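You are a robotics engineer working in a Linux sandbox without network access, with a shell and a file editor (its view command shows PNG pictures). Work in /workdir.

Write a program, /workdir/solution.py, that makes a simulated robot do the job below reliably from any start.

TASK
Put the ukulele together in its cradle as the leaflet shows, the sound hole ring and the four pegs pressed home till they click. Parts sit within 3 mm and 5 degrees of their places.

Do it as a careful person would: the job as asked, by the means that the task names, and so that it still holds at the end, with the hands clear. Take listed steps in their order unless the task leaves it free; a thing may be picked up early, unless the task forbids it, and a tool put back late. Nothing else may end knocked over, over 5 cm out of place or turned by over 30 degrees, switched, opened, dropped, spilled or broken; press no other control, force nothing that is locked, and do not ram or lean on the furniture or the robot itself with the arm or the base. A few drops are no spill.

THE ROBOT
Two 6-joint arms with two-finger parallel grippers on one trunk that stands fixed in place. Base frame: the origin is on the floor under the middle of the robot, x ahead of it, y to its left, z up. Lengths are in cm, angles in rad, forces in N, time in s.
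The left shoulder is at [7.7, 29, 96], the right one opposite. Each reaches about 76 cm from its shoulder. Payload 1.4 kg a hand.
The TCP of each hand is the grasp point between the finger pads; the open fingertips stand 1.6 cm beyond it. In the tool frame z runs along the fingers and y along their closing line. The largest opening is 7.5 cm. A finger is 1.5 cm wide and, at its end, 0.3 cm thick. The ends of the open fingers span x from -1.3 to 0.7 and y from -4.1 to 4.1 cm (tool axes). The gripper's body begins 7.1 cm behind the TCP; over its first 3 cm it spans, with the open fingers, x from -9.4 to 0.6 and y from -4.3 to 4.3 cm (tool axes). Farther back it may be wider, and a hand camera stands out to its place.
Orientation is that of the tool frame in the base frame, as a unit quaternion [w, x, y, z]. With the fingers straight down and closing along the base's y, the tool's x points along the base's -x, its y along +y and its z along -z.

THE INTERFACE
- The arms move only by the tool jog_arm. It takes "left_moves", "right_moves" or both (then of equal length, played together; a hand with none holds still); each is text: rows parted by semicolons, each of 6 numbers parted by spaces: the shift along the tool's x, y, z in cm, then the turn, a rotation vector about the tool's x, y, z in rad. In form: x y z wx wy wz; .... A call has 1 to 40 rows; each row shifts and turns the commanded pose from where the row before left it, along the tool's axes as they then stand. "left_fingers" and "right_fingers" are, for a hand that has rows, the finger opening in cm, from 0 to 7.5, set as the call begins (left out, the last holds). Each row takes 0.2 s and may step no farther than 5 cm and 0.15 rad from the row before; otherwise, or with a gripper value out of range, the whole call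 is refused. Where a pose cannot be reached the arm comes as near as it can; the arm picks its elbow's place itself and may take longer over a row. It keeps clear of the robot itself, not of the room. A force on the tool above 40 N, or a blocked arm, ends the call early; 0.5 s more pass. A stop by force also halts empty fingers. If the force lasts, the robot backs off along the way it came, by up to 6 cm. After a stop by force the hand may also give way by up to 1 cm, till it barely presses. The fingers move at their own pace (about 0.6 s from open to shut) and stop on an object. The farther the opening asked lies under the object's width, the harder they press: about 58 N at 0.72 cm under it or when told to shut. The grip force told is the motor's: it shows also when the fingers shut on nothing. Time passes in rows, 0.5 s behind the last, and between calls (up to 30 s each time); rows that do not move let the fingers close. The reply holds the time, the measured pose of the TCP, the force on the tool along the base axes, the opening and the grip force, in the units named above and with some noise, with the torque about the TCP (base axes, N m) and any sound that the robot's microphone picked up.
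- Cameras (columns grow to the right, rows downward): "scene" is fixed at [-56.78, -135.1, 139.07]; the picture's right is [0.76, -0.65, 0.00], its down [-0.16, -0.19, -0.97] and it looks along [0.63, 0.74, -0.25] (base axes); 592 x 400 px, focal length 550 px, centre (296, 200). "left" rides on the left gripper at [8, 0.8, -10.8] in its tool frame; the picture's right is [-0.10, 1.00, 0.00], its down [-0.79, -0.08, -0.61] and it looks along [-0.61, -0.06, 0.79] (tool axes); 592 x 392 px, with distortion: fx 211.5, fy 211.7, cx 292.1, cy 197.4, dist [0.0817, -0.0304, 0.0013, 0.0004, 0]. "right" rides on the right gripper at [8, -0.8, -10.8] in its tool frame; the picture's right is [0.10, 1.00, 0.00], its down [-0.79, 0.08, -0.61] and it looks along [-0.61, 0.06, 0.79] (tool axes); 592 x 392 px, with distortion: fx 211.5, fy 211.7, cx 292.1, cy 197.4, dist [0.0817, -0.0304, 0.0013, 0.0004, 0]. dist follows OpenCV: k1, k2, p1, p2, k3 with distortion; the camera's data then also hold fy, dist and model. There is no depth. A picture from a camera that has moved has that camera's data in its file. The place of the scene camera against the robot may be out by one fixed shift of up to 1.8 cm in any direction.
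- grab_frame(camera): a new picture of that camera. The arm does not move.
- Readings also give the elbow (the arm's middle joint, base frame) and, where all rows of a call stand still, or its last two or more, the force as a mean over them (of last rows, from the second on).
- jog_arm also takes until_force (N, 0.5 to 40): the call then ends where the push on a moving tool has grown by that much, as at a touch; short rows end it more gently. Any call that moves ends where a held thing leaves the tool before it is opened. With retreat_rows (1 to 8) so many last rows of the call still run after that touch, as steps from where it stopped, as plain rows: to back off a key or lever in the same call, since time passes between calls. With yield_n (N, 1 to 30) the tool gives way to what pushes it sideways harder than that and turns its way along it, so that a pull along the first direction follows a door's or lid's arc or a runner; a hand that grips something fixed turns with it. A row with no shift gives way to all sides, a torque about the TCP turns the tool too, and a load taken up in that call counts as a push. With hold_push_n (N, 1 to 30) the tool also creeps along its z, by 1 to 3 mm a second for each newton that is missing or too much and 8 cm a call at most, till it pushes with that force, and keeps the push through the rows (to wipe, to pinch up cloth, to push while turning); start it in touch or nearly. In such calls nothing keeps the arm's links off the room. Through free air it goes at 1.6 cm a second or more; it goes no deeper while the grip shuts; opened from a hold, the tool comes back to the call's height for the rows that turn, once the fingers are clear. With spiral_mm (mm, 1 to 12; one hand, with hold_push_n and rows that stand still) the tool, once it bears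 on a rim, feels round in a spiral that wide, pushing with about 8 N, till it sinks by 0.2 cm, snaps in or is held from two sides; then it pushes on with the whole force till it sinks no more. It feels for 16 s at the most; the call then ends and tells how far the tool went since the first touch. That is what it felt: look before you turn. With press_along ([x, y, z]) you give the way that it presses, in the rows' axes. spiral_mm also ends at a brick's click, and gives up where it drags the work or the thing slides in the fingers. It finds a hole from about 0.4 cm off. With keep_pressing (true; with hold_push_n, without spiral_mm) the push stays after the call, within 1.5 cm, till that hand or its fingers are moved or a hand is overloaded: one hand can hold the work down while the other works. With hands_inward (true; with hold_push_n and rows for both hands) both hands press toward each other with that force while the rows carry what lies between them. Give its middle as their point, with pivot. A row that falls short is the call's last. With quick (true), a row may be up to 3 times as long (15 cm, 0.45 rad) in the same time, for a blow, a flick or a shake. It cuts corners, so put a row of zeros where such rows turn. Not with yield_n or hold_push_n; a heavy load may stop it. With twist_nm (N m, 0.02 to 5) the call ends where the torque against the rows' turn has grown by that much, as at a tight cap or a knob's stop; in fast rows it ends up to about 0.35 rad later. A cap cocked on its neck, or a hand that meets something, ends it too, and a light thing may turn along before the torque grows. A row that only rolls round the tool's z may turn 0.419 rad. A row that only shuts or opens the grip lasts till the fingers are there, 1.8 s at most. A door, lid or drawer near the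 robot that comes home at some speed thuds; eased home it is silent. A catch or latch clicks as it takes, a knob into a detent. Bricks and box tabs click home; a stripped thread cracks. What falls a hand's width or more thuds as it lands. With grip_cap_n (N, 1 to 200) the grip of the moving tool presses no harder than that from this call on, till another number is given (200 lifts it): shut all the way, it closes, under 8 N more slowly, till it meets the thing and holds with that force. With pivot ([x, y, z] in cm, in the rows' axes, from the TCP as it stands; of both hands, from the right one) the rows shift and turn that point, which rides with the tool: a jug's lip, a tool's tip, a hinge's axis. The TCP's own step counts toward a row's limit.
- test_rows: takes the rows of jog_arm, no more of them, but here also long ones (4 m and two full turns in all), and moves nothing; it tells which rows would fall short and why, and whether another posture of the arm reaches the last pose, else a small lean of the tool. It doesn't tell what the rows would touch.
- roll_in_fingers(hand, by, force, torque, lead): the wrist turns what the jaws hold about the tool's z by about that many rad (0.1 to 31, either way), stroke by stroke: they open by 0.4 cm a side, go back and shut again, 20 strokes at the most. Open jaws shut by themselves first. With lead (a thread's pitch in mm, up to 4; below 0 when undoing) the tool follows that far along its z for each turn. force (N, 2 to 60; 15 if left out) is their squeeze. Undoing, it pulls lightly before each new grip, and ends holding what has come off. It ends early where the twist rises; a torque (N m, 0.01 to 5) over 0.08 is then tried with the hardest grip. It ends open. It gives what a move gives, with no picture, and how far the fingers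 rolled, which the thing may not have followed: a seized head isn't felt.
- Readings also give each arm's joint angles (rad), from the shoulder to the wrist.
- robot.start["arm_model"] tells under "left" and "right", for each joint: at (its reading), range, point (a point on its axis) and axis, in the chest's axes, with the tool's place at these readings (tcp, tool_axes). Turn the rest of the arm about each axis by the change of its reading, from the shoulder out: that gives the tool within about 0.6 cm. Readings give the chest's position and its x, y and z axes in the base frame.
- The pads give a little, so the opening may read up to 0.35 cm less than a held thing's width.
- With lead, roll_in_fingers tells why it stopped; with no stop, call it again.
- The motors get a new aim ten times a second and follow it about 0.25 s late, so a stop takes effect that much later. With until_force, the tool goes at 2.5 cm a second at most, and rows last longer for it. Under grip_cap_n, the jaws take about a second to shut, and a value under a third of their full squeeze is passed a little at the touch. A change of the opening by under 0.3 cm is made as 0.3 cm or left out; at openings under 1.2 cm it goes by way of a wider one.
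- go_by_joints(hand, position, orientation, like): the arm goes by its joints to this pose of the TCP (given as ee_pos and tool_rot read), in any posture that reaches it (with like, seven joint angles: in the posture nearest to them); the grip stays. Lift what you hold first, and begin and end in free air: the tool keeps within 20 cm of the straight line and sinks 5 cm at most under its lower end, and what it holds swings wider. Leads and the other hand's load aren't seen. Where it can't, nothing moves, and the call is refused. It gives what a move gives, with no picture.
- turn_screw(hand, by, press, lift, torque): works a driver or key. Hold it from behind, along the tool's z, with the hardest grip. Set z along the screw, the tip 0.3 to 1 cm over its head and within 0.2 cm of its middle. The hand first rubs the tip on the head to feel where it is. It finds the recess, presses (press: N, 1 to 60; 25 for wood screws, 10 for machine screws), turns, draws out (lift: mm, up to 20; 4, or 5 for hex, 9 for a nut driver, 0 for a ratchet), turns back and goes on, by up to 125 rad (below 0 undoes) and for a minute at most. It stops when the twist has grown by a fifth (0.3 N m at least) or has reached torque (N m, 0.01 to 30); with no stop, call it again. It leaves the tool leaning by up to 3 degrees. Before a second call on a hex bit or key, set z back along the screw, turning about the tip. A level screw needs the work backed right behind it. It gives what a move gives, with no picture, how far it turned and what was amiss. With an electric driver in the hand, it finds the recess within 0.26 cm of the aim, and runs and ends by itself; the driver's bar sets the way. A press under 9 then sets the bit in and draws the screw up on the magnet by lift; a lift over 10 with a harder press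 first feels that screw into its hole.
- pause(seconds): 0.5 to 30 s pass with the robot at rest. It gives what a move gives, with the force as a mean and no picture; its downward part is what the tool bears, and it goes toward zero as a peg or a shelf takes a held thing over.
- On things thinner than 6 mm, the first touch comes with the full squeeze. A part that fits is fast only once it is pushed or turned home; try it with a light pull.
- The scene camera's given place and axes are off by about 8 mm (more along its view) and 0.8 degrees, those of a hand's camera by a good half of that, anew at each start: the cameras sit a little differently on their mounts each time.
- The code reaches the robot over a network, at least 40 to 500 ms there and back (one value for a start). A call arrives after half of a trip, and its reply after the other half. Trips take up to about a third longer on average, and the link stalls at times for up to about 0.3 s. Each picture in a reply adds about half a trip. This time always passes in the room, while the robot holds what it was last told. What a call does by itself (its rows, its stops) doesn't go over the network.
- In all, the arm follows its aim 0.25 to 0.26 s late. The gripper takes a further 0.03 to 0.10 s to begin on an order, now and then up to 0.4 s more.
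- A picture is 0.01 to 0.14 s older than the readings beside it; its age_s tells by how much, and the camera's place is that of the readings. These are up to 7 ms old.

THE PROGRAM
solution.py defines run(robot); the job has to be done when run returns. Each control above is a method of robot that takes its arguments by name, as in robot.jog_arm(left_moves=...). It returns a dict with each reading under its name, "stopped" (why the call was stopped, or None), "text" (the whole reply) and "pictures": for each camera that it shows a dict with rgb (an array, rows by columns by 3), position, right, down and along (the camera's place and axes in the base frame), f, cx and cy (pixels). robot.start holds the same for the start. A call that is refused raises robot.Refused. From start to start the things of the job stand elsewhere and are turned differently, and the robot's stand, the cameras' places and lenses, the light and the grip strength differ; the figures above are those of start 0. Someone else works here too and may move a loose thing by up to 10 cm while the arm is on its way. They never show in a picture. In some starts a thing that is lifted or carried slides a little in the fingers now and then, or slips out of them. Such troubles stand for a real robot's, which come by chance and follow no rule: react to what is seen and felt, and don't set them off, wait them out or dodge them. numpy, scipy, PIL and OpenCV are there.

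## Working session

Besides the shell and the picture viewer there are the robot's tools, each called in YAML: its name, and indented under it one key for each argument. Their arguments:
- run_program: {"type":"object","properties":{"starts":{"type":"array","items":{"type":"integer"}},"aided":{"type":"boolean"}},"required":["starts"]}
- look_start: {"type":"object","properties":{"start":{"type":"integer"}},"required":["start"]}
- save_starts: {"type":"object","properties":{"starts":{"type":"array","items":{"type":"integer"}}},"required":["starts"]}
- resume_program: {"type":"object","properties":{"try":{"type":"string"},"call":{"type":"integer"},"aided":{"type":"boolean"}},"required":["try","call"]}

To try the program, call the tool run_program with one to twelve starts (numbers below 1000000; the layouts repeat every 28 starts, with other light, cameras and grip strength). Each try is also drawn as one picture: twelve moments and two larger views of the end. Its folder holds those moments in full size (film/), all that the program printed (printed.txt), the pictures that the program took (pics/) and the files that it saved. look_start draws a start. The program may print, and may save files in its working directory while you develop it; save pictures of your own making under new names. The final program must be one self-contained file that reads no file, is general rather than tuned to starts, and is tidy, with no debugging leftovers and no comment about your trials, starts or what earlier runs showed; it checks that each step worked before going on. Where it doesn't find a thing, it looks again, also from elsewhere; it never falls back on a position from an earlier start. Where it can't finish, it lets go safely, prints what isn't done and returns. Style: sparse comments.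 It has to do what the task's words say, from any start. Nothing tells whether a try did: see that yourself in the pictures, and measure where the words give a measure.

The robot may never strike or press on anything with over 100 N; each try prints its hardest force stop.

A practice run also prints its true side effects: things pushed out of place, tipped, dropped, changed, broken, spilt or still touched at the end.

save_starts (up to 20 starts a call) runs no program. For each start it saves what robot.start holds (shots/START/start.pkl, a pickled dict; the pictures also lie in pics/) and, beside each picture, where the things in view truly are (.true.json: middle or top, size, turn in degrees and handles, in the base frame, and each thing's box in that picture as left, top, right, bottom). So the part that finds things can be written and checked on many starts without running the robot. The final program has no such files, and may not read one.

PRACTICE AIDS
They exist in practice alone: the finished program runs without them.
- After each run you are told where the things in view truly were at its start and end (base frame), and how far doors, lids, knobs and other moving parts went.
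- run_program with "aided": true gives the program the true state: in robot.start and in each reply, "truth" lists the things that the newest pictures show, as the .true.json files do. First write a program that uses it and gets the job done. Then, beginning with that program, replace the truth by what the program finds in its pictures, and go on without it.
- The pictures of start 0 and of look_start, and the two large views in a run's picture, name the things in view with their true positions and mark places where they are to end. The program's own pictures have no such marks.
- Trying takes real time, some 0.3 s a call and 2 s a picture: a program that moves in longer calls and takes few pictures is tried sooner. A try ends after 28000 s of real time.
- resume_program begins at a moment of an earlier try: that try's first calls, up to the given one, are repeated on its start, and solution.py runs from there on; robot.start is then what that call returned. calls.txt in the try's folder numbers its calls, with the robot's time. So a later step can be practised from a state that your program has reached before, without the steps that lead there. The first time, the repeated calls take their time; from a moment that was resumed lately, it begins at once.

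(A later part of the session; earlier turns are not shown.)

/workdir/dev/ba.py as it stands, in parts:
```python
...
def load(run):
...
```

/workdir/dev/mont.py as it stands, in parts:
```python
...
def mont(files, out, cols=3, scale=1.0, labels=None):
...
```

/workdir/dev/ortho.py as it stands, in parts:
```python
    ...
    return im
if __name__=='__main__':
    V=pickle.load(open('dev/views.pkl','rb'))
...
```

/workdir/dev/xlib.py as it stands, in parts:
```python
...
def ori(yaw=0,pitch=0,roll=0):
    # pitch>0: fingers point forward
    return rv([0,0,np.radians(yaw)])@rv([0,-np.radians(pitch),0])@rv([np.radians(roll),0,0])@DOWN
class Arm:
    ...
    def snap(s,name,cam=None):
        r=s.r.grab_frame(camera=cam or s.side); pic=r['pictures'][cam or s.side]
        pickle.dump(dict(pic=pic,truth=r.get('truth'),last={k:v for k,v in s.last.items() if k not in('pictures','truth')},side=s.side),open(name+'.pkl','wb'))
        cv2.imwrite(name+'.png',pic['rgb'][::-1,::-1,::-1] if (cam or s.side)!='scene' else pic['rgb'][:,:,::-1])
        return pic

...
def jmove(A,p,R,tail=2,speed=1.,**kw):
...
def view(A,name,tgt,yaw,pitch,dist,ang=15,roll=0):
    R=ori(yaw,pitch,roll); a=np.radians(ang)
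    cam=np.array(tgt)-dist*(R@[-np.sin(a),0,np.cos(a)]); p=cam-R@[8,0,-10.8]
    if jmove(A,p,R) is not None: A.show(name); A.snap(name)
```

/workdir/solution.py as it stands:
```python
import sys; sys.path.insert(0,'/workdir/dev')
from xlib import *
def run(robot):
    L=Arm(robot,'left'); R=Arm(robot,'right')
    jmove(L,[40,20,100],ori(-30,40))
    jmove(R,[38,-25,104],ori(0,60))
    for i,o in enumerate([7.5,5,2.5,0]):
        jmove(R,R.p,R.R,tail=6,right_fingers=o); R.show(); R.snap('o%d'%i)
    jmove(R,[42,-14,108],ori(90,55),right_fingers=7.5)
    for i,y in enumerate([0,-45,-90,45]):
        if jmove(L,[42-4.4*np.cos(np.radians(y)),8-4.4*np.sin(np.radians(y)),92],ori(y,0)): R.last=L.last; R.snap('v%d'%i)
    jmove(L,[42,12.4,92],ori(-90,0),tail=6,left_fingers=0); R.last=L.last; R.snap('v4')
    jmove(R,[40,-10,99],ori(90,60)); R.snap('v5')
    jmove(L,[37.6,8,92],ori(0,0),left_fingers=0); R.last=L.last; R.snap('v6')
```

View /workdir/dev/m.png

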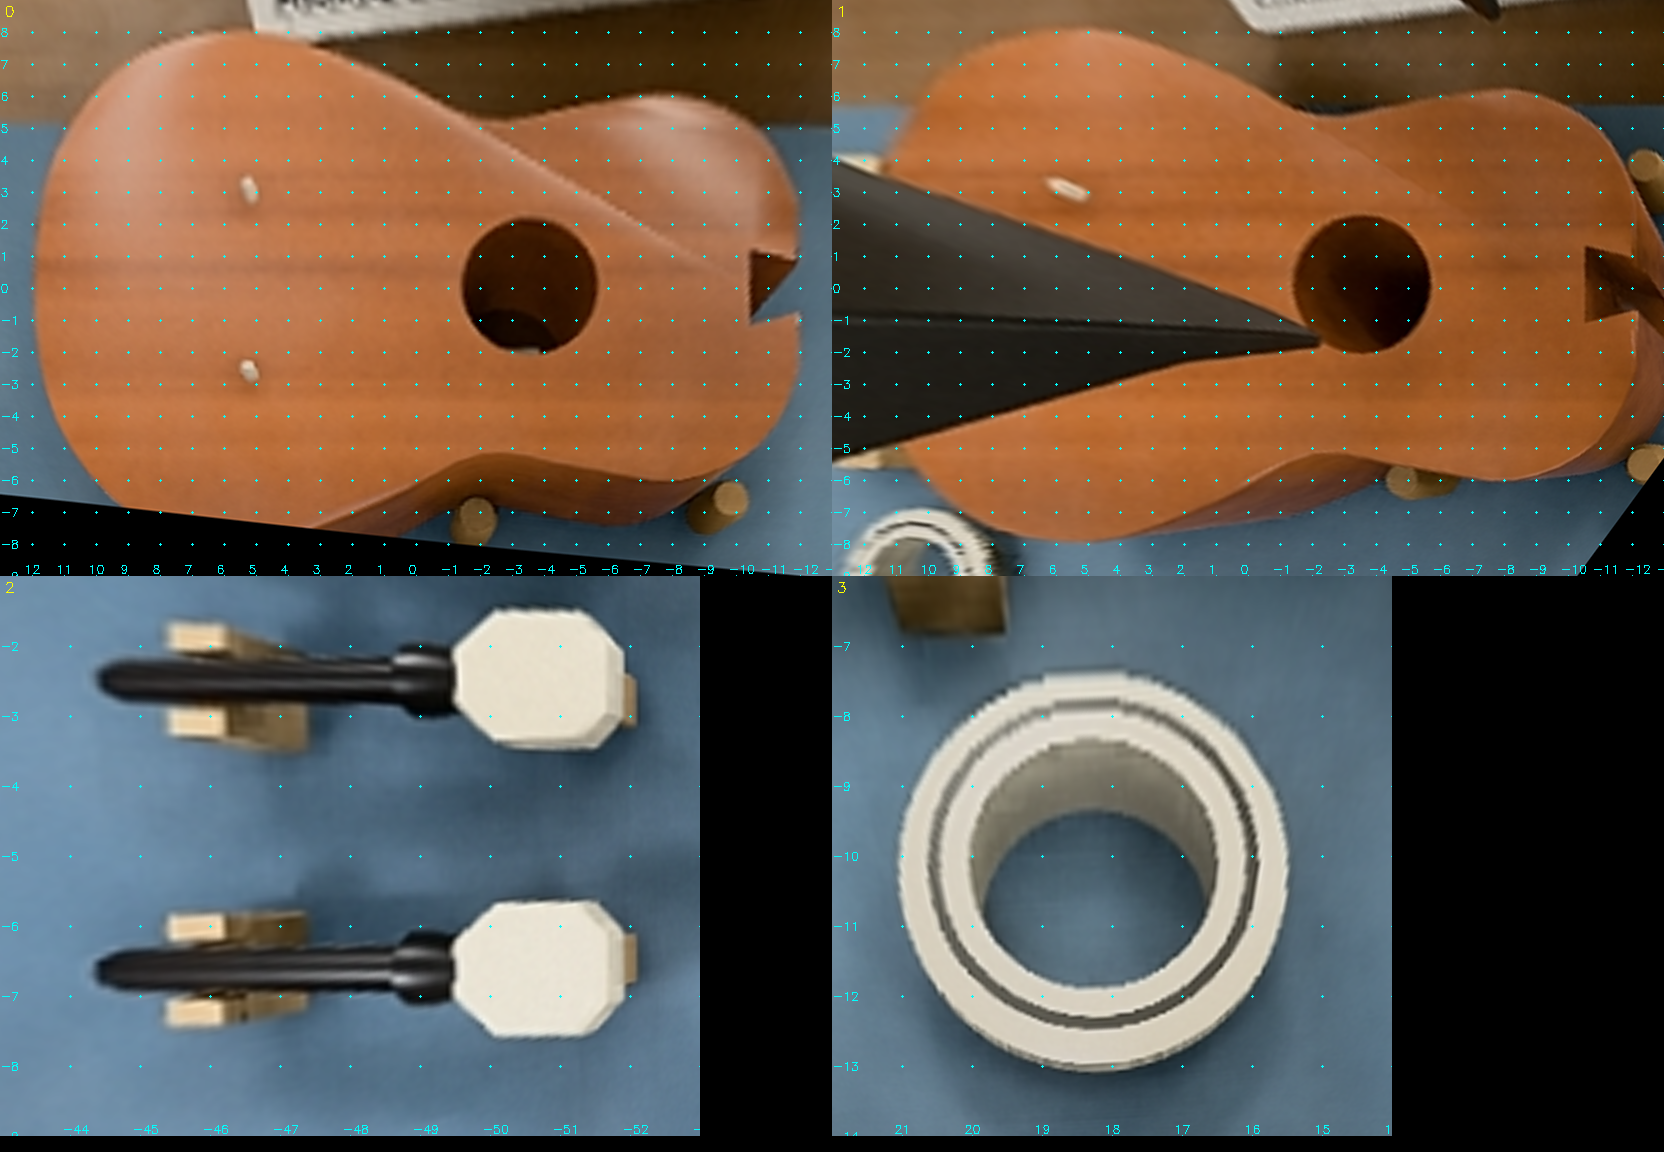

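```bash
cd /workdir; mkdir -p dev/src; cat > dev/src/a_base.py <<'E'
"""Assembles the ukulele kit.

Lengths are in cm. The world frame is the work board's: its origin lies on the board under the
middle of the body, x points away from the robot, y to the body's tail, z up.
"""
import itertools

import cv2
import numpy as np
from scipy.spatial import ConvexHull, cKDTree
from scipy.spatial.transform import Rotation

DEG = np.pi / 180
X, Y, Z = np.eye(3)


def rot(vector):
    return Rotation.from_rotvec(vector).as_matrix()


def rotvec(matrix):
    return Rotation.from_matrix(matrix).as_rotvec()


def pose(place=(0, 0, 0), turn=None):
    T = np.eye(4)
    T[:3, 3] = place
    if turn is not None:
        T[:3, :3] = turn
    return T


def inv(T):
    return pose(-T[:3, :3].T @ T[:3, 3], T[:3, :3].T)


def step(d):
    return pose(d[:3], rot(d[3:]))


def gap(A, B):
    """The shift and turn, in A's axes, that lead from pose A to pose B."""
    D = inv(A) @ B
    return np.r_[D[:3, 3], rotvec(D[:3, :3])]


def apply(T, points):
    return np.asarray(points, float) @ T[:3, :3].T + T[:3, 3]


def shifted(T, by):
    return pose(T[:3, 3] + by, T[:3, :3])


def norm(vectors):
    return np.linalg.norm(vectors, axis=-1)


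def unit(vectors):
    return vectors / (norm(vectors)[..., None] + 1e-12)


def spread(shift, turn):
    """Covariance of a pose from deviations in cm and degrees."""
    return np.diag(np.r_[np.broadcast_to(shift, 3), np.broadcast_to(turn, 3) * DEG] ** 2)
E
cat > dev/src/b_shapes.py <<'E'
# ---------------------------------------------------------------- shapes

FELT, WOOD, ROSE, BONE, BLACK, MAPLE, CREAM, TABLE, BRASS, HAND, DARK, ROOM = range(12)
COLOURS = np.array([(70, 100, 125), (160, 92, 48), (78, 50, 42), (205, 200, 185), (28, 27, 28),
                    (175, 142, 95), (200, 175, 130), (122, 92, 64), (140, 112, 45), (42, 39, 37),
                    (30, 16, 10), (140, 125, 100)], float)


def area_vector(loop):
    return np.cross(loop, np.roll(loop, -1, -2)).sum(-2) / 2


def level(outline, z):
    return np.c_[outline, np.full(len(outline), z)]


def circle(radius, x=0., y=0., n=12):
    a = (np.arange(n) + .5) * 2 * np.pi / n
    return np.c_[np.cos(a), np.sin(a)] * radius * (1 + 3.3 / n ** 2) + (x, y)


def rectangle(x0, x1, y0, y1):
    return np.array([(x0, y0), (x1, y0), (x1, y1), (x0, y1)], float)


def mirrored(half):
    half = np.array(half, float)
    return np.r_[half, half[::-1] * (-1, 1)]


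def rounded(line):
    pairs = np.stack([.75 * line[:-1] + .25 * line[1:], .25 * line[:-1] + .75 * line[1:]], 1)
    return np.r_[line[:1], pairs.reshape(-1, 2)[1:-1], line[-1:]]


class Shape:
    """A solid as flat faces, with the edges between them."""

    def __init__(self):
        self.faces, self.edges = [], []

    def loft(self, rings, material, bore=None):
        rings = np.array(rings, float)
        axis = unit(area_vector(rings[0]))
        if axis @ (rings[-1] - rings[0]).sum(0) < 0:
            rings, axis = rings[:, ::-1], -axis
        walls = [rings]
        if bore is not None:
            bore = np.array(bore, float)
            walls.append(bore[:, ::-1] if area_vector(bore[0]) @ axis > 0 else bore)
        self.faces.append(([w[0][::-1] for w in walls], -axis, material))
        self.faces.append(([w[-1] for w in walls], axis, material))
        for w in walls:
            ahead = np.roll(w, -1, 1)
            quads = np.stack([w[:-1], ahead[:-1], ahead[1:], w[1:]], 2)
            normals = unit(area_vector(quads))
            self.faces += [([q], n, material) for q, n in zip(quads.reshape(-1, 4, 3), normals.reshape(-1, 3))]
            cap = np.broadcast_to(axis, normals[:1].shape)
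            around = np.stack([w, ahead, np.r_[-cap, normals], np.r_[normals, cap]], 2)
            along = np.stack([w[:-1], w[1:], np.roll(normals, 1, 1), normals], 2)
            self.edges += [around.reshape(-1, 4, 3), along.reshape(-1, 4, 3)]
        return self

    def prism(self, outline, z0, z1, material, bore=None):
        bore = None if bore is None else [level(bore, z0), level(bore, z1)]
        return self.loft([level(outline, z0), level(outline, z1)], material, bore)

    def box(self, x0, x1, y0, y1, z0, z1, material):
        return self.prism(rectangle(x0, x1, y0, y1), z0, z1, material)

    def pin(self, x, y, z):
        return self.loft([level(circle(r, x, y, 8), z + h) for r, h in ((v(.2), 0), (v(.2), v(.33)), (v(.1), v(.55)))], BONE)

    def mark(self, loop, normal, material, hole=None):
        loops = [l if (area_vector(l) @ normal > 0) == (k == 0) else l[::-1]
                 for k, l in enumerate([loop] if hole is None else [loop, hole])]
        loops = [l + .004 * normal for l in loops]
        self.faces.append((loops, normal, material))
        for l in loops:
            self.edges.append(np.stack([l, np.roll(l, -1, 0), 0 * l + normal, 0 * l - normal], 1))
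        return self

    def done(self):
        fans = [[(f[0][0], a, b) for l in f for a, b in zip(l, np.roll(l, -1, 0))][1:] if len(f) > 1 else
                [(f[0][0], a, b) for a, b in zip(f[0][1:-1], f[0][2:])] for f, _, _ in self.faces]
        self.triangles = np.array([t for fan in fans for t in fan])
        self.counts = np.array([len(fan) for fan in fans])
        self.centres = np.array([f[0].mean(0) for f, _, _ in self.faces])
        self.normals = np.array([n for _, n, _ in self.faces])
        self.materials = np.array([m for _, _, m in self.faces])
        self.edges = np.concatenate(self.edges)
        self.sharp = (self.edges[:, 2] * self.edges[:, 3]).sum(1) < .65
        self.low, self.high = self.edges[:, :2].min((0, 1)), self.edges[:, :2].max((0, 1))
        return self

    def cast(self, origin, rays):
        """Depth and face number where rays from one point first meet the solid."""
        depth, face = np.full(len(rays), np.inf), np.zeros(len(rays), int)
        ends = (np.array([self.low - .01, self.high + .01]) - origin)[:, None] / (rays + 1e-12)
        near = np.flatnonzero(ends.max(0).min(1) > np.maximum(ends.min(0).max(1), 0))
        height = ((self.centres - origin) * self.normals).sum(1)
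        front = np.flatnonzero(height < 0)
        if len(near) and len(front):
            corners = self.triangles[np.repeat(height < 0, self.counts)] - origin
            sides = np.cross(corners, np.roll(corners, -1, 1))
            volume = (sides[:, 0] * corners[:, 2]).sum(1)
            sign = np.where(abs(volume) > 1e-9, np.sign(volume), 0)
            sides, d = (sides * sign[:, None, None]).astype(np.float32), rays[near].T.astype(np.float32)
            inside = (sides[:, 0] @ d >= 0) & (sides[:, 1] @ d >= 0) & (sides[:, 2] @ d >= 0)
            starts = np.cumsum(self.counts[front]) - self.counts[front]
            f, r = np.nonzero(np.add.reduceat(inside * sign.astype(np.int8)[:, None], starts, dtype=np.int8))
            f, r = front[f], near[r]
            t = abs(height[f] / ((self.normals[f] * rays[r]).sum(1) - 1e-12))
            order = np.argsort(-t)
            depth[r[order]], face[r[order]] = t[order], f[order]
        return depth, face


TOP = 5.6
TABLE_Z = -.9
SOUND_HOLE_Y = v(-3.6)
BRIDGE_PIN = (v(2.8), v(5.15))
NECK_PINS = (v(-3.2), v(-14.9))
NECK_DEPTH = v(4.15)
GROOVE = (v(-17.9), v(-18.45))
HEAD_HALF = 2.3
PEG_HOLES = v(-21.2) + v(-2.1) * np.arange(4)
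PEG_HOLE_Z = v(-.95)
PEG_RESTS = -6.7 + 4.2 * np.arange(4)


def board_shape():
    return Shape().box(-22.5, 9.5, -54, 26, v(-.15), 0, FELT).box(-22.45, 9.45, -53.95, 25.95, TABLE_Z, -.15, TABLE).done()


def table_shape():
    return Shape().box(v(-29.), 50, -80, 52, TABLE_Z - 3, TABLE_Z, TABLE).done()


def body_shape():
    side = rounded(np.array([
        (.5, v(12.)), (2, v(11.9)), (3.6, v(11.55)), (5, v(10.9)), (v(6.35), 9.8), (v(7.35), 8.4), (v(7.9), 6.8),
        (v(8.05), 5.2), (v(7.85), 3.5), (v(7.2), 1.8), (v(6.3), 0), (v(5.5), -1.4), (v(5.2), -2.7), (v(5.4), -4.2),
        (v(5.8), -6), (v(6.1), -7.8), (v(5.9), -9.2), (v(5.25), -10.4), (4.1, v(-11.4)), (2.8, v(-11.95)), (2, -12)]))
    s = Shape().prism(mirrored(side), 0, TOP - NECK_DEPTH, WOOD)
    s.prism(mirrored(np.r_[side, [(v(.85), -12), (v(1.2), v(-10.47))]]), TOP - NECK_DEPTH, TOP, WOOD)
    s.mark(level(circle(v(2.12), 0, SOUND_HOLE_Y, 24), TOP), Z, DARK)
    return s.pin(BRIDGE_PIN[0], BRIDGE_PIN[1], TOP).pin(-BRIDGE_PIN[0], BRIDGE_PIN[1], TOP).done()


def cradle_shape():
    s, height, radius = Shape(), v(2.), v(.7)
    for x, y in ((v(6.1), v(-2.2)), (v(5.5), v(-11.45)), (v(6.8), v(10.7))):
        s.prism(circle(radius, x, y), 0, height, MAPLE).prism(circle(radius, -x, y), 0, height, MAPLE)
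    return s.done()


def crutch_shape(x, y0, y1, outer, inner, seat, top):
    outline = mirrored([(outer, 0), (outer, top), (inner, top), (inner, seat)]) + (x, 0)
    return Shape().loft([level(outline, y)[:, [0, 2, 1]] for y in (y0, y1)], MAPLE).done()


def peg_rests_shape():
    s, fork = Shape(), mirrored([(v(.8), 0), (v(.8), v(1.6)), (v(.35), v(1.6)), (.3, 1.3)])
    y0, y1, half, y2, y3, top = v(-45.45), v(-46.2), v(.35), v(-49.9), v(-51.3), v(1.25)
    for x in PEG_RESTS:
        s.loft([level(fork + (x, 0), y)[:, [0, 2, 1]] for y in (y0, y1)], MAPLE)
        s.box(x - half, x + half, y3, y2, 0, top, MAPLE)
    return s.done()


def holder_shape(x, length):
    return Shape().box(x - length, x + length, 20.5 - v(.8), 20.5 + v(.8), 0, v(1.15), MAPLE).done()


def rails_shape():
    return Shape().box(-19.5, -16.5, 19, 20, 0, .8, MAPLE).box(-19.5, -16.5, 3.5, 4.5, 0, .8, MAPLE).done()


def neck_shape():
    """Origin: the middle of the shoulder's top edge."""
    def section(y, half, side, depth, foot, top=0.):
        return level(mirrored([(half, top), (half, -side), (.8 * half + .2 * foot, -.4 * side - .6 * depth), (foot, -depth)]), y)[:, [0, 2, 1]]

    wide, narrow, thick, floor = v(2.17), v(1.76), v(1.9), v(-.4)
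    half = lambda y: wide + (narrow - wide) * y / GROOVE[0]
    s = Shape().loft([section(0, wide, v(2.), NECK_DEPTH, v(.9)), section(-1.5, half(-1.5), v(2.), NECK_DEPTH, v(.9)),
                      section(-3.2, half(-3.2), v(1.), v(2.3), v(.9)), section(-5, half(-5), v(.9), v(1.9), v(.9)),
                      section(GROOVE[0], narrow, v(.9), v(1.7), v(.8))], WOOD)
    s.prism(mirrored([(v(1.15), 1.5), (v(.78), 0)]), -NECK_DEPTH, 0, WOOD)
    s.box(-narrow, narrow, GROOVE[1], GROOVE[0], -thick, floor, WOOD)
    head = mirrored([(narrow, GROOVE[1]), (HEAD_HALF, v(-19.6)), (HEAD_HALF, v(-29.05)), (v(.9), -30)])
    half_slot, y0, y1 = v(1.17), v(-20.3), v(-28.45)
    s.prism(head, -thick, 0, WOOD, mirrored([(half_slot - .25, y0), (half_slot, y0 - .25), (half_slot, y1 + .25), (half_slot - .25, y1)]))
    for k, y in enumerate(PEG_HOLES):
        for side in (-1, 1):
            ring = lambda r: level(circle(r, y, PEG_HOLE_Z), side * HEAD_HALF)[:, [2, 0, 1]]
            s.mark(ring(v(.35)), side * X, DARK)
            if (k % 2 == 0) == (side < 0):
                s.mark(ring(v(.58)), side * X, BRASS, ring(.36))
    return s.pin(0, NECK_PINS[0], 0).pin(0, NECK_PINS[1], 0).done()


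def fretboard_shape():
    """Origin: on the underside, over the neck's origin."""
    end, top = v(-17.8), v(.45)
    s = Shape().prism(mirrored([(v(2.3), end + 21), (v(1.8), end)]), 0, top, ROSE)
    for y in NECK_PINS:
        s.mark(level(circle(v(.26), 0, y), top), Z, DARK)
    return s.done()


def strip_shape(length, thickness, material):
    return Shape().box(-length / 2, length / 2, -thickness / 2, thickness / 2, 0, 1.1, material).done()


def ring_shape():
    """Origin: the middle of the flange's underside."""
    top, foot, inner = v(.3), v(-.8), circle(v(1.78), n=28)
    s = Shape().prism(circle(2.8, n=28), 0, top, BONE, inner).prism(circle(v(2.08), n=28), foot, 0, BONE, inner)
    return s.mark(level(circle(v(2.37), n=28), top), Z, BLACK, level(circle(v(2.2), n=28), top)).done()


def bridge_shape():
    """Origin: on the underside, between the pin holes."""
    top, y0, y1 = v(.75), v(-1.1), v(1.1)
    s = Shape().prism(mirrored([(3.25, y0), (3.4, y0 + .15), (3.4, y1 - .15), (3.25, y1)]), 0, top, ROSE)
    s.box(-v(2.3), v(2.3), v(.25), v(.95), top, v(.95), CREAM)
    s.mark(level(rectangle(-v(2.25), v(2.25), v(-.68), v(-.32)), top), Z, DARK)
    for x in (-BRIDGE_PIN[0], BRIDGE_PIN[0]):
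        s.mark(level(circle(v(.26), x, 0), top), Z, DARK)
    return s.done()


def peg_shape():
    """Origin: the tip; the peg points along x."""
    turned = ((0, v(.15)), (v(-.4), v(.29)), (v(-4.2), v(.31)), (v(-4.25), v(.53)), (v(-4.6), v(.53)), (-5.1, v(.35)))
    s = Shape().loft([level(circle(r), x)[:, [2, 0, 1]] for x, r in turned], BLACK)
    button = mirrored([(v(.35), v(-5.1)), (.95, v(-5.7)), (.95, v(-6.85)), (v(.45), -7.3)])[:, ::-1]
    return s.prism(button, -v(.33), v(.33), BONE).done()


def finger_shape(side):
    """In the tool's axes, with the pad at y = 0."""
    cuts = ((1.6, v(.4), v(-.55), v(.25)), (-1.2, v(.52), v(-3.9), v(.8)), (-5.5, v(.6), v(-9.2), v(2.35)), (-6.6, .6, -9.4, 2.35))
    return Shape().loft([level(rectangle(back, front, 0, side * thick), z) for z, front, back, thick in cuts], HAND).done()


def palm_shape():
    s = Shape().box(-9.4, .7, -4.8, 4.8, -10, -6.2, HAND)
    return s.prism(circle(3.2, -4.4), -20, -10, HAND).done()


FIXTURES = dict(
    table=table_shape(), board=board_shape(), body=body_shape(), cradle=cradle_shape(),
    neck_rest=crutch_shape(0, v(-26.05), v(-28.05), v(2.95), v(2.3), v(3.9), v(4.9)),
    neck_stand=crutch_shape(-16.5, v(-32.1), v(-34.1), v(2.95), v(2.3), v(2.45), v(3.45)),
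    peg_rests=peg_rests_shape(), nut_holder=holder_shape(-3.5, v(2.3)), saddle_holder=holder_shape(4, v(2.7)),
    rails=rails_shape())
SHAPES = dict(neck=neck_shape(), fretboard=fretboard_shape(), nut=strip_shape(3.6, v(.5), BLACK), ring=ring_shape(),
              bridge=bridge_shape(), saddle=strip_shape(4.4, v(.3), BONE), peg=peg_shape())
FINGERS = {side: finger_shape(side) for side in (-1, 1)}
PALM = palm_shape()
E
cat > dev/src/c_vision.py <<'E'
# ---------------------------------------------------------------- seeing

class Thing:
    """A shape at a pose in the world or, while it rides with a hand, in that hand's tool frame."""

    def __init__(self, name, shape, T=None, riding=False, mute=False):
        self.name, self.shape, self.riding, self.mute = name, shape, riding, mute
        self.T = np.eye(4) if T is None else T
        self.cov = None


def hand_things(opening, riding=True):
    fingers = [Thing('finger', FINGERS[s], pose(s * opening / 2 * Y), riding, mute=riding) for s in (-1, 1)]
    return fingers + [Thing('palm', PALM, None, riding, mute=True)]


class View:
    """A picture, with the pose of the tool in the world and of the camera on the tool."""

    def __init__(self, picture, T, mount):
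        self.rgb = picture['rgb'].astype(np.float32)
        self.f = np.array([picture['f'], picture.get('fy', picture['f'])])
        self.centre = np.array([picture['cx'], picture['cy']])
        self.dist = picture.get('dist', np.zeros(5))
        self.T, self.mount, self.cov = T, mount, None

    def frame(self, thing):
        """From the thing's axes to the camera's."""
        return inv(self.mount if thing.riding else self.T @ self.mount) @ thing.T

    def pixels(self, u):
        k1, k2, p1, p2, k3 = self.dist
        x, y = u[..., 0], u[..., 1]
        r = np.minimum(x * x + y * y, 3.2)
        k = 1 + r * (k1 + r * (k2 + r * k3))
        bent = np.stack([x * k + 2 * p1 * x * y + p2 * (r + 2 * x * x), y * k + p1 * (r + 2 * y * y) + 2 * p2 * x * y], -1)
        return bent * self.f + self.centre

    def within(self, u, margin=3):
        p = self.pixels(u)
        return ((p > margin) & (p < np.array(self.rgb.shape[1::-1]) - 1 - margin)).all(-1)

    def colours(self, u):
        return cv2.remap(self.rgb, self.pixels(u).astype(np.float32), None, cv2.INTER_CUBIC, borderMode=cv2.BORDER_REPLICATE)

    def cast(self, things, u):
        """Depth, thing number, material and expected colour along rays of the camera."""
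        rays = np.c_[u, np.ones(len(u))]
        depth, owner = np.full(len(u), np.inf), np.full(len(u), -1)
        material, upward = np.full(len(u), ROOM), np.ones(len(u))
        up = (self.T @ self.mount)[2, :3]
        for k, thing in enumerate(things):
            F = self.frame(thing)
            d, face = thing.shape.cast(inv(F)[:3, 3], rays @ F[:3, :3])
            hit = d < depth
            depth[hit], owner[hit], material[hit] = d[hit], k, thing.shape.materials[face[hit]]
            upward[hit] = thing.shape.normals[face[hit]] @ F[:3, :3].T @ up
        return depth, owner, material, COLOURS[material] * (.68 + .32 * upward)[:, None]

    def outline(self, things, spacing=3., only=None):
        """Points on the edges that should show, with the step in colour expected across each."""
        found = []
        for k, thing in enumerate(things):
            if thing.mute or (only is not None and thing not in only):
                continue
            F, edges = self.frame(thing), thing.shape.edges
            facing = (edges[:, 2:] * (inv(F)[:3, 3] - edges[:, :1])).sum(2) > 0
            index = np.flatnonzero(np.where(thing.shape.sharp, facing.any(1), facing[:, 0] != facing[:, 1]))
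            a, b = apply(F, edges[index, 0]), apply(F, edges[index, 1])
            pieces = np.ceil(norm(b - a) / 2).astype(int)
            e = np.repeat(np.arange(len(a)), pieces)
            start = (np.arange(len(e)) - np.repeat(np.cumsum(pieces) - pieces, pieces)) / pieces[e]
            p = a[e] + start[:, None] * (b - a)[e]
            q = p + (b - a)[e] / pieces[e, None]
            length = norm(p[:, :2] / np.maximum(p[:, 2:], 1) - q[:, :2] / np.maximum(q[:, 2:], 1)) * self.f[0]
            length *= (np.minimum(p[:, 2], q[:, 2]) > 2) & (norm(p[:, :2] + q[:, :2]) < 1.9 * (p[:, 2] + q[:, 2]))
            total = np.r_[0, np.cumsum(length)]
            at = np.arange(spacing / 2, total[-1], spacing * (2 if norm(thing.shape.high - thing.shape.low) > 60 else 1))
            i = np.searchsorted(total, at) - 1
            share = start[i] + (at - total[i]) / length[i] / pieces[e[i]]
            e = e[i]
            found.append(np.c_[np.full(len(e), k), index[e], share, a[e] + share[:, None] * (b - a)[e], (b - a)[e]])
        found = np.concatenate(found) if found else np.zeros((0, 9))
        found = found[self.within(found[:, 3:5] / found[:, 5:6])]
        owner, point, along = found[:, 0].astype(int), found[:, 3:6], found[:, 6:]
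        u = point[:, :2] / point[:, 2:]
        across = unit((along[:, :2] - u * along[:, 2:])[:, ::-1] * (1, -1))
        offset = across * .7 / self.f[0]
        depth, hit, material, colour = (v.reshape(2, len(u), *v.shape[1:]) for v in self.cast(things, np.r_[u - offset, u + offset]))
        change, ahead = colour[1] - colour[0], point[:, 2] - depth
        keep = (ahead.max(0) < .012 * point[:, 2]) & ((hit == owner) & (ahead > -.04 * point[:, 2])).any(0) & (norm(change) > 24)
        trust = np.where(material[0] == material[1], .4, 1.) * np.where((material == ROOM).any(0), .4, 1.)
        return dict(owner=owner[keep], edge=found[keep, 1].astype(int), share=found[keep, 2], point=point[keep], u=u[keep],
                    across=across[keep], change=change[keep], trust=trust[keep])

    def profiles(self, line, reach):
        """How well the picture shows the expected step, at half pixels across each edge point."""
        s = np.arange(-reach - 1, reach + 1.25, .5)
        u = line['u'][:, None] + s[:, None] * line['across'][:, None] / self.f[0]
        side = line['across'][:, None, ::-1] * (1, -1) * .8 / self.f[0]
        colour = (self.colours(u - side) + self.colours(u) + self.colours(u + side)) / 3
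        slope = (colour[:, 4:] - colour[:, :-4]) / 2
        size = norm(line['change'])[:, None]
        alike = np.maximum((slope * line['change'][:, None]).sum(2) / size, 0)
        return s[2:-2], alike / size * 6 * (alike / (norm(slope) + 1e-6)) ** 2 * self.within(u[:, 2:-2], 1)

    def matches(self, line, reach):
        """Offsets and strengths of the likeliest places of each edge point."""
        s, response = self.profiles(line, reach)
        before, here, after = response[:, :-2], response[:, 1:-1], response[:, 2:]
        peak = (here > before) & (here >= after) & (here > .15)
        place = s[1:-1] + .25 * (before - after) / np.minimum(before - 2 * here + after, -1e-6)
        best = np.argsort(-here * peak, 1)[:, :4]
        strength = np.minimum(np.take_along_axis(here * peak, best, 1), 1.2) ** 1.5
        return np.where(strength > 0, np.take_along_axis(place, best, 1), 0), strength

    def slopes(self, things, line, point, free):
        """Pixels across each edge point for a unit of each free pose's shift and turn."""
        u = point[:, :2] / point[:, 2:]
        g = np.c_[line['across'], -(line['across'] * u).sum(1)] * self.f[0] / point[:, 2:]
        riding = np.array([t.riding for t in things])[line['owner']]
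        blocks = []
        for body in free:
            F = inv(self.mount) if body is self else self.frame(body)
            local = g @ F[:3, :3]
            acts = -1. * ~riding if body is self else line['owner'] == things.index(body)
            blocks.append(np.c_[local, np.cross(apply(inv(F), point), local)] * acts[:, None])
        return np.concatenate(blocks, 1)

    def fit(self, things, free, reaches=(6, 3), only=None, spacing=3.):
        """Moves the free poses (things, and the view itself) till the edges lie on the picture's.

        Returns for each thing the share of its edge points that the picture bears out, and their number.
        """
        prior = [body.T for body in free]
        firmness = np.zeros((6 * len(free), 6 * len(free)))
        for k, body in enumerate(free):
            firmness[6 * k:6 * k + 6, 6 * k:6 * k + 6] = np.linalg.inv(body.cov)
        for reach in reaches:
            line = self.outline(things, spacing * (1.6 if reach > 8 else 1), only)
            if len(line['u']) < 6:
                return {thing: (0., 0) for thing in things}
            place, strength = self.matches(line, reach)
            J = self.slopes(things, line, line['point'], free)
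            off = np.concatenate([gap(T, body.T) for T, body in zip(prior, free)])
            d = np.zeros(len(off))
            for width in np.r_[np.geomspace(reach / 2, max(reach / 8, .7), 6), max(reach / 8, .7)]:
                rest = place - (J @ d)[:, None]
                w = strength * np.exp(-.5 * (rest / width) ** 2)
                w *= line['trust'][:, None] / (w.sum(1, keepdims=True) + .25) / (1 + width ** 2 / 2)
                H = (J.T * w.sum(1)) @ J + firmness
                d = np.linalg.solve(H, J.T @ (w * place).sum(1) - firmness @ off)
            for k, body in enumerate(free):
                body.T = body.T @ step(d[6 * k:6 * k + 6])
        cov = np.linalg.inv(H)
        for k, body in enumerate(free):
            body.cov = cov[6 * k:6 * k + 6, 6 * k:6 * k + 6]
        met = ((abs(place - (J @ d)[:, None]) < 1.2) & (strength > .12)).any(1) * line['trust']
        count = np.bincount(line['owner'], line['trust'], len(things))
        share = np.bincount(line['owner'], met, len(things)) / np.maximum(count, 1e-6)
        return dict(zip(things, zip(share, count)))
E
cat > dev/build.py <<'E'
import re,glob,sys,types
def source(upto=None,strip=True):
    fs=[f for f in sorted(glob.glob('/workdir/dev/src/*.py')) if upto is None or f.split('/')[-1][0]<=upto]
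    s='\n\n'.join(open(f).read() for f in fs)
    return re.sub(r'\bv\((-?[\d.]+)\)',r'\1',s) if strip else s
def module(upto=None):
    m=types.ModuleType('S'); s=source(upto); open('/workdir/dev/_all.py','w').write(s); exec(compile(s,'/workdir/dev/_all.py','exec'),m.__dict__); return m
if __name__=='__main__':
    s=source()
    if len(sys.argv)>1: s+='\n\n'+'\n'.join(open(f).read() for f in sys.argv[1:])
    open('/workdir/solution.py','w').write(s); compile(s,'s','exec')
E
cat > dev/viz.py <<'E'
import numpy as np, cv2
def overlay(S,view,things,scale=3,box=None,flip=True,spacing=2.):
    line=view.outline(things,spacing); im=cv2.resize(view.rgb.astype(np.uint8),None,fx=scale,fy=scale,interpolation=cv2.INTER_CUBIC)[:,:,::-1].copy()
    if len(line['u']):
        place,st=view.matches(line,3); ok=((abs(place)<1.2)&(st>.12)).any(1)
        for p,o in zip((view.pixels(line['u'])+.5)*scale-.5,ok): cv2.circle(im,(int(p[0]*16),int(p[1]*16)),14,(0,255,0) if o else (255,0,255),-1,cv2.LINE_AA,4)
    if flip: im=im[::-1,::-1]
    if box: im=im[int(box[1]*scale):int(box[3]*scale),int(box[0]*scale):int(box[2]*scale)]
    return im.copy()
E
cat > dev/fitfing.py <<'E'
import sys; sys.path.insert(0,'/workdir/dev')
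import build,pickle,numpy as np,time,glob,os
from viz import *; from mont import mont
S=build.module('c'); np.set_printoptions(precision=2,suppress=True,linewidth=160)
def nominal(side):
    s=1 if side=='left' else -1
    R=np.array([[-.0977*s,.9952,0],[-.7869,-.0773*s,-.6122],[-.6092,-.0596*s,.7908]]).T; u,_,vt=np.linalg.svd(R)
    return S.pose([8,.78*s,-10.8],u@vt)
if __name__=='__main__':
    V=pickle.load(open('dev/views.pkl','rb')); from ba import load
    print(list(V))
E
python3 dev/fitfing.py
```

```text
['b0', 'b1', 'b2', 'b3', 'b4', 'b5', 'b6', 'c0', 'c2', 'f0', 'k0', 'k1', 'k2', 'k3', 'k4', 'k5', 'k6', 'k7', 'n0', 'n1', 'n2', 'p0', 'p1', 'p2', 'p3', 'r0']
```

```bash
cd /workdir; cat > dev/common.py <<'E'
import sys; sys.path.insert(0,'/workdir/dev')
import build,pickle,numpy as np,time,glob,os,re,json,cv2
from viz import *; from mont import *
from scipy.spatial.transform import Rotation as Rot
np.set_printoptions(precision=2,suppress=True,linewidth=170)
def quatR(q): return Rot.from_quat([q[1],q[2],q[3],q[0]]).as_matrix()
def nominal(S,side):
    s=1 if side=='left' else -1
    R=np.array([[-.0977*s,.9952,0],[-.7869,-.0773*s,-.6122],[-.6092,-.0596*s,.7908]]).T; u,_,vt=np.linalg.svd(R)
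    return S.pose([8,.78*s,-10.8],u@vt)
INTR=dict(f=211.5,fy=211.7,cx=292.1,cy=197.4,dist=np.array([0.0817,-0.0304,0.0013,0.0004,0]))
TN={'ukulele neck':'neck','ukulele fretboard':'fretboard','ebony string nut':'nut','ukulele bridge':'bridge','sound hole ring':'ring','bridge saddle':'saddle','friction peg':'peg'}
def from_truth(S,name,c,yaw,off,tilt=0):
    sh=S.SHAPES[name]; R=S.rot([0,0,np.radians(yaw+90)])@S.rot([np.radians(tilt),0,0])
    return S.pose(np.array(c)-off-R@((sh.low+sh.high)/2),R)
E
cat > dev/fitpar.py <<'E'
from common import *
from ba import load
import types
S=build.module('c')
SRC=open('dev/src/b_shapes.py').read(); BASE=open('dev/src/a_base.py').read()
PAT=r'\bv\((-?[\d.]+)\)'; th0=np.array([float(x) for x in re.findall(PAT,SRC)])
def sub(th,f): it=iter(th); return re.sub(PAT,lambda m:f%next(it),SRC)
def shapes(th):
    g={}; exec(BASE+'\n'+sub(th,'%.6f'),g); return {**g['FIXTURES'],**g['SHAPES'],'f-1':g['FINGERS'][-1],'f1':g['FINGERS'][1]}
def solve(sets,iters,free_par=True,sig=0.15):
    # sets: list of (view,things,freelist); things have .key,.T0,.C0; views have .T0,.C0
    th=th0.copy(); sh=shapes(th); D=[]
    for i in range(len(th)):
        t=th.copy(); t[i]+=1e-3; s2=shapes(t); D.append({k:(s2[k].edges[:,:2]-sh[k].edges[:,:2])/1e-3 for k in sh if np.abs(s2[k].edges[:,:2]-sh[k].edges[:,:2]).max()>1e-7})
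    bodies=[]
    for v,things,free in sets:
        for b in free:
            if not any(b is o for o in bodies): bodies.append(b)
    n=len(th)+6*len(bodies); col={id(b):len(th)+6*i for i,b in enumerate(bodies)}
    for reach in iters:
        sh=shapes(th); L=[]
        for v,things,free in sets:
            for t in things:
                if getattr(t,'key',None): t.shape=sh[t.key]
            line=v.outline(things,2.); place,st=v.matches(line,reach); J=np.zeros((len(place),n)); Jp=v.slopes(things,line,line['point'],free)
            for i,b in enumerate(free): J[:,col[id(b)]:col[id(b)]+6]=Jp[:,6*i:6*i+6]
            g=np.c_[line['across'],-(line['across']*line['u']).sum(1)]*v.f[0]/line['point'][:,2:]
            for k,t in enumerate(things):
                m=line['owner']==k
                if not m.any(): continue
                gl=g[m]@v.frame(t)[:3,:3]; e=line['edge'][m]; s=line['share'][m][:,None]
                for i,d in enumerate(D):
                    if t.key in d: J[m,i]=(gl*(d[t.key][e,0]*(1-s)+d[t.key][e,1]*s)).sum(1)
            L.append((J.astype(np.float32),place,st,line['trust']))
        J,place,st,tr=[np.concatenate(x) for x in zip(*L)]
        P=np.zeros((n,n)); off=np.zeros(n); P[:len(th),:len(th)]=np.eye(len(th))/(sig if free_par else 1e-4)**2; off[:len(th)]=th-th0
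        for b in bodies: c=col[id(b)]; P[c:c+6,c:c+6]=np.linalg.inv(b.C0); off[c:c+6]=S.gap(b.T0,b.T)
        d=np.zeros(n)
        for width in np.geomspace(reach/2,max(reach/6,.7),5):
            r=place-(J@d)[:,None]; w=st*np.exp(-.5*(r/width)**2); w*=tr[:,None]/(w.sum(1,keepdims=True)+.25)/(1+width**2/2)
            H=((J.T*w.sum(1).astype(np.float32))@J).astype(float)+P; d=np.linalg.solve(H,J.T@(w*place).sum(1)-P@off)
        th+=d[:len(th)]
        for b in bodies: c=col[id(b)]; b.T=b.T@S.step(d[c:c+6])
        print(reach,len(place),'met',((np.abs(r)<1)&(st>.12)).any(1).mean().round(3),'rms',np.sqrt((w*r*r).sum()/w.sum()).round(3))
    sh=shapes(th)
    for v,things,free in sets:
        for t in things:
            if getattr(t,'key',None): t.shape=sh[t.key]
    return th,np.sqrt(np.diag(np.linalg.inv(H)))[:len(th)]
def write(th,sd):
    th=np.where(sd<0.12,th,th0)
    open('dev/src/b_shapes.py','w').write(sub(np.round(th,2),'v(%g)'))
    it=iter(zip(th0,th,sd))
    def f(m):
        a,b,s=next(it); return ('<%g>%.2f>'%(a,b)) if abs(a-b)>.025 else '%.2f'%b
    for l,l0 in zip(re.sub(PAT,f,SRC).split('\n'),SRC.split('\n')):
        if l!=l0 and re.search(r'<-?[\d.]+>',l): print(l.strip()[:210])
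def keyed(key,shape,T=None,C=None):
    t=S.Thing(key,shape,T); t.key=key; t.T0=t.T; t.C0=C; return t
E
cat > dev/run_fing.py <<'E'
from fitpar import *
sets=[]
def add(pic,side,op):
    v=S.View(pic,nominal(S,side),np.eye(4)); v.T0=v.T; v.C0=v.cov=S.spread(.35,.4)
    th=S.hand_things(op,False)
    for t,k in zip(th,('f-1','f1',None)): t.key=k
    v.fit(th,[v],(14,8,4)); return v,th,[v]
for d in sorted(glob.glob('shots/*')):
    s=pickle.load(open(d+'/start.pkl','rb'))
    for side in('left','right'): sets.append(add(s['pictures'][side],side,7.5))
V=load('runs/010_start27')
for n in('o0','o1','o2','o3','v0','v5'): sets.append(add(dict(INTR,rgb=V[n]['rgb']),'right',V[n]['last']['right_opening']))
V=load('runs/008_start181')
for n in('b0','b4','n0','f0'): sets.append(add(dict(INTR,rgb=V[n]['rgb']),'left',7.5))
th,sd=solve(sets,(4,3,2,2),sig=0.2); write(th,sd)
G=np.array([S.gap(S.pose(v.T0[:3,3]),S.pose(v.T[:3,3],v.T[:3,:3]@v.T0[:3,:3].T)) for v,_,_ in sets]); G[:,3:]/=S.DEG
print(G[:-10].mean(0),G[:-10].std(0),np.abs(G).max(0)); print(G[-10:])
mont([overlay(S,v,t,2,(120,40,480,250)) for v,t,_ in [sets[i] for i in(0,1,-10,-8,-7,-2)]],'dev/m.png',2)
E
time python3 dev/run_fing.py
```

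```text
4 24751 met 0.67 rms 0.492
3 25195 met 0.69 rms 0.486
2 25210 met 0.716 rms 0.417
2 25164 met 0.727 rms 0.4
cuts = ((1.6, <0.4>0.50>, <-0.55>-0.69>, 0.26), (-1.2, <0.52>0.58>, <-3.9>-2.70>, <0.8>0.70>), (-5.5, <0.6>0.81>, <-9.2>-6.08>, <2.35>2.20>), (-6.6, .6, -9.4, 2.35))
[-0.16  0.03 -0.01 -0.04  0.    0.01] [0.33 0.26 0.28 0.32 0.18 0.19] [0.91 0.58 1.15 1.1  0.54 0.59]
[[ 0.08  0.51 -0.35 -0.17 -0.15 -0.31]
 [-0.08  0.51 -0.18 -0.25  0.25 -0.28]
 [-0.19  0.53 -0.12 -0.31  0.54 -0.2 ]
 [-0.13  0.51 -0.05 -0.75  0.32 -0.07]
 [ 0.09  0.54 -0.39 -0.06 -0.15 -0.2 ]
 [ 0.09  0.53 -0.39 -0.16 -0.14 -0.23]
 [-0.67 -0.11  0.07  0.37 -0.33 -0.18]
 [-0.67 -0.12  0.07  0.37 -0.34 -0.19]
 [-0.67 -0.13  0.07  0.35 -0.34 -0.22]
 [-0.67 -0.1   0.07  0.32 -0.32 -0.1 ]]
real	0m12.747s
user	0m16.094s
sys	0m1.237s
```

View /workdir/dev/m.png

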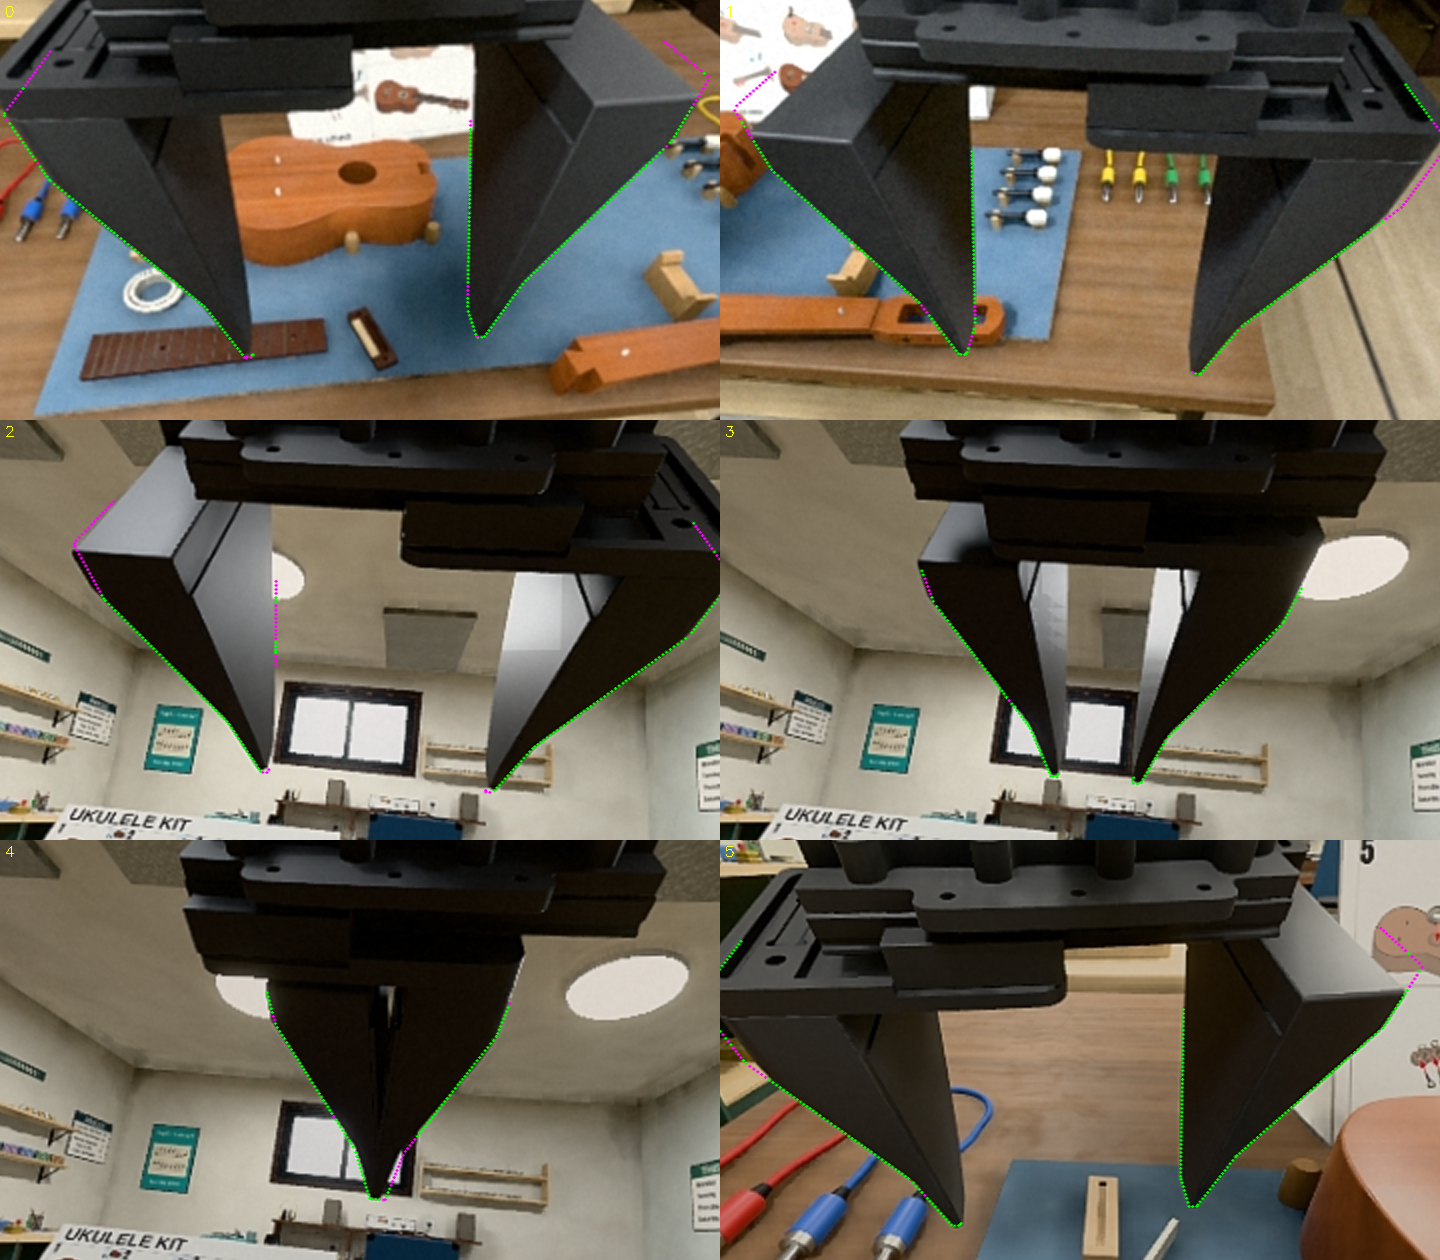

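```bash
cd /workdir; python3 - <<'E'
import re
f='dev/src/b_shapes.py'; s=open(f).read()
a=s.index('    cuts = (('); b=s.index('def palm_shape')
s=s[:a]+'''    cuts = ((v(1.6), v(.4), v(-.6), v(0.), v(.25)), (v(-1.1), v(.5), v(-2.8), v(0.), v(.7)), (-5.5, .6, v(-6.3), v(0.), v(2.3)))
    return Shape().loft([level(rectangle(back, front, side * pad, side * thick), z) for z, front, back, pad, thick in cuts], HAND).done()


'''+s[b:]
s=s.replace("box(-9.4, .7, -4.8, 4.8, -10, -6.2, HAND)","box(-9.4, .9, -7, 7, -10, -5, HAND)")
open(f,'w').write(s)
f='dev/src/c_vision.py'; s=open(f).read()
s=s.replace("offset = across * .7 /","offset = across * .15 /").replace("(ahead.max(0) < .012 * point[:, 2])","(ahead.max(0) < .02 * point[:, 2])")
open(f,'w').write(s)
E
cat > solution.py <<'E'
import sys; sys.path.insert(0,'/workdir/dev')
from xlib import *
def run(robot):
    L=Arm(robot,'left'); R=Arm(robot,'right')
    for A in (L,R):
        jmove(A,[22,A.p[1],98],ori(0,-15))
        for i,o in enumerate([7.5,5,3,1.3]):
            jmove(A,A.p,A.R,tail=5,**{A.side+'_fingers':o}); A.snap('%s%d'%(A.side,i))
E
```

```text
(no output)
```

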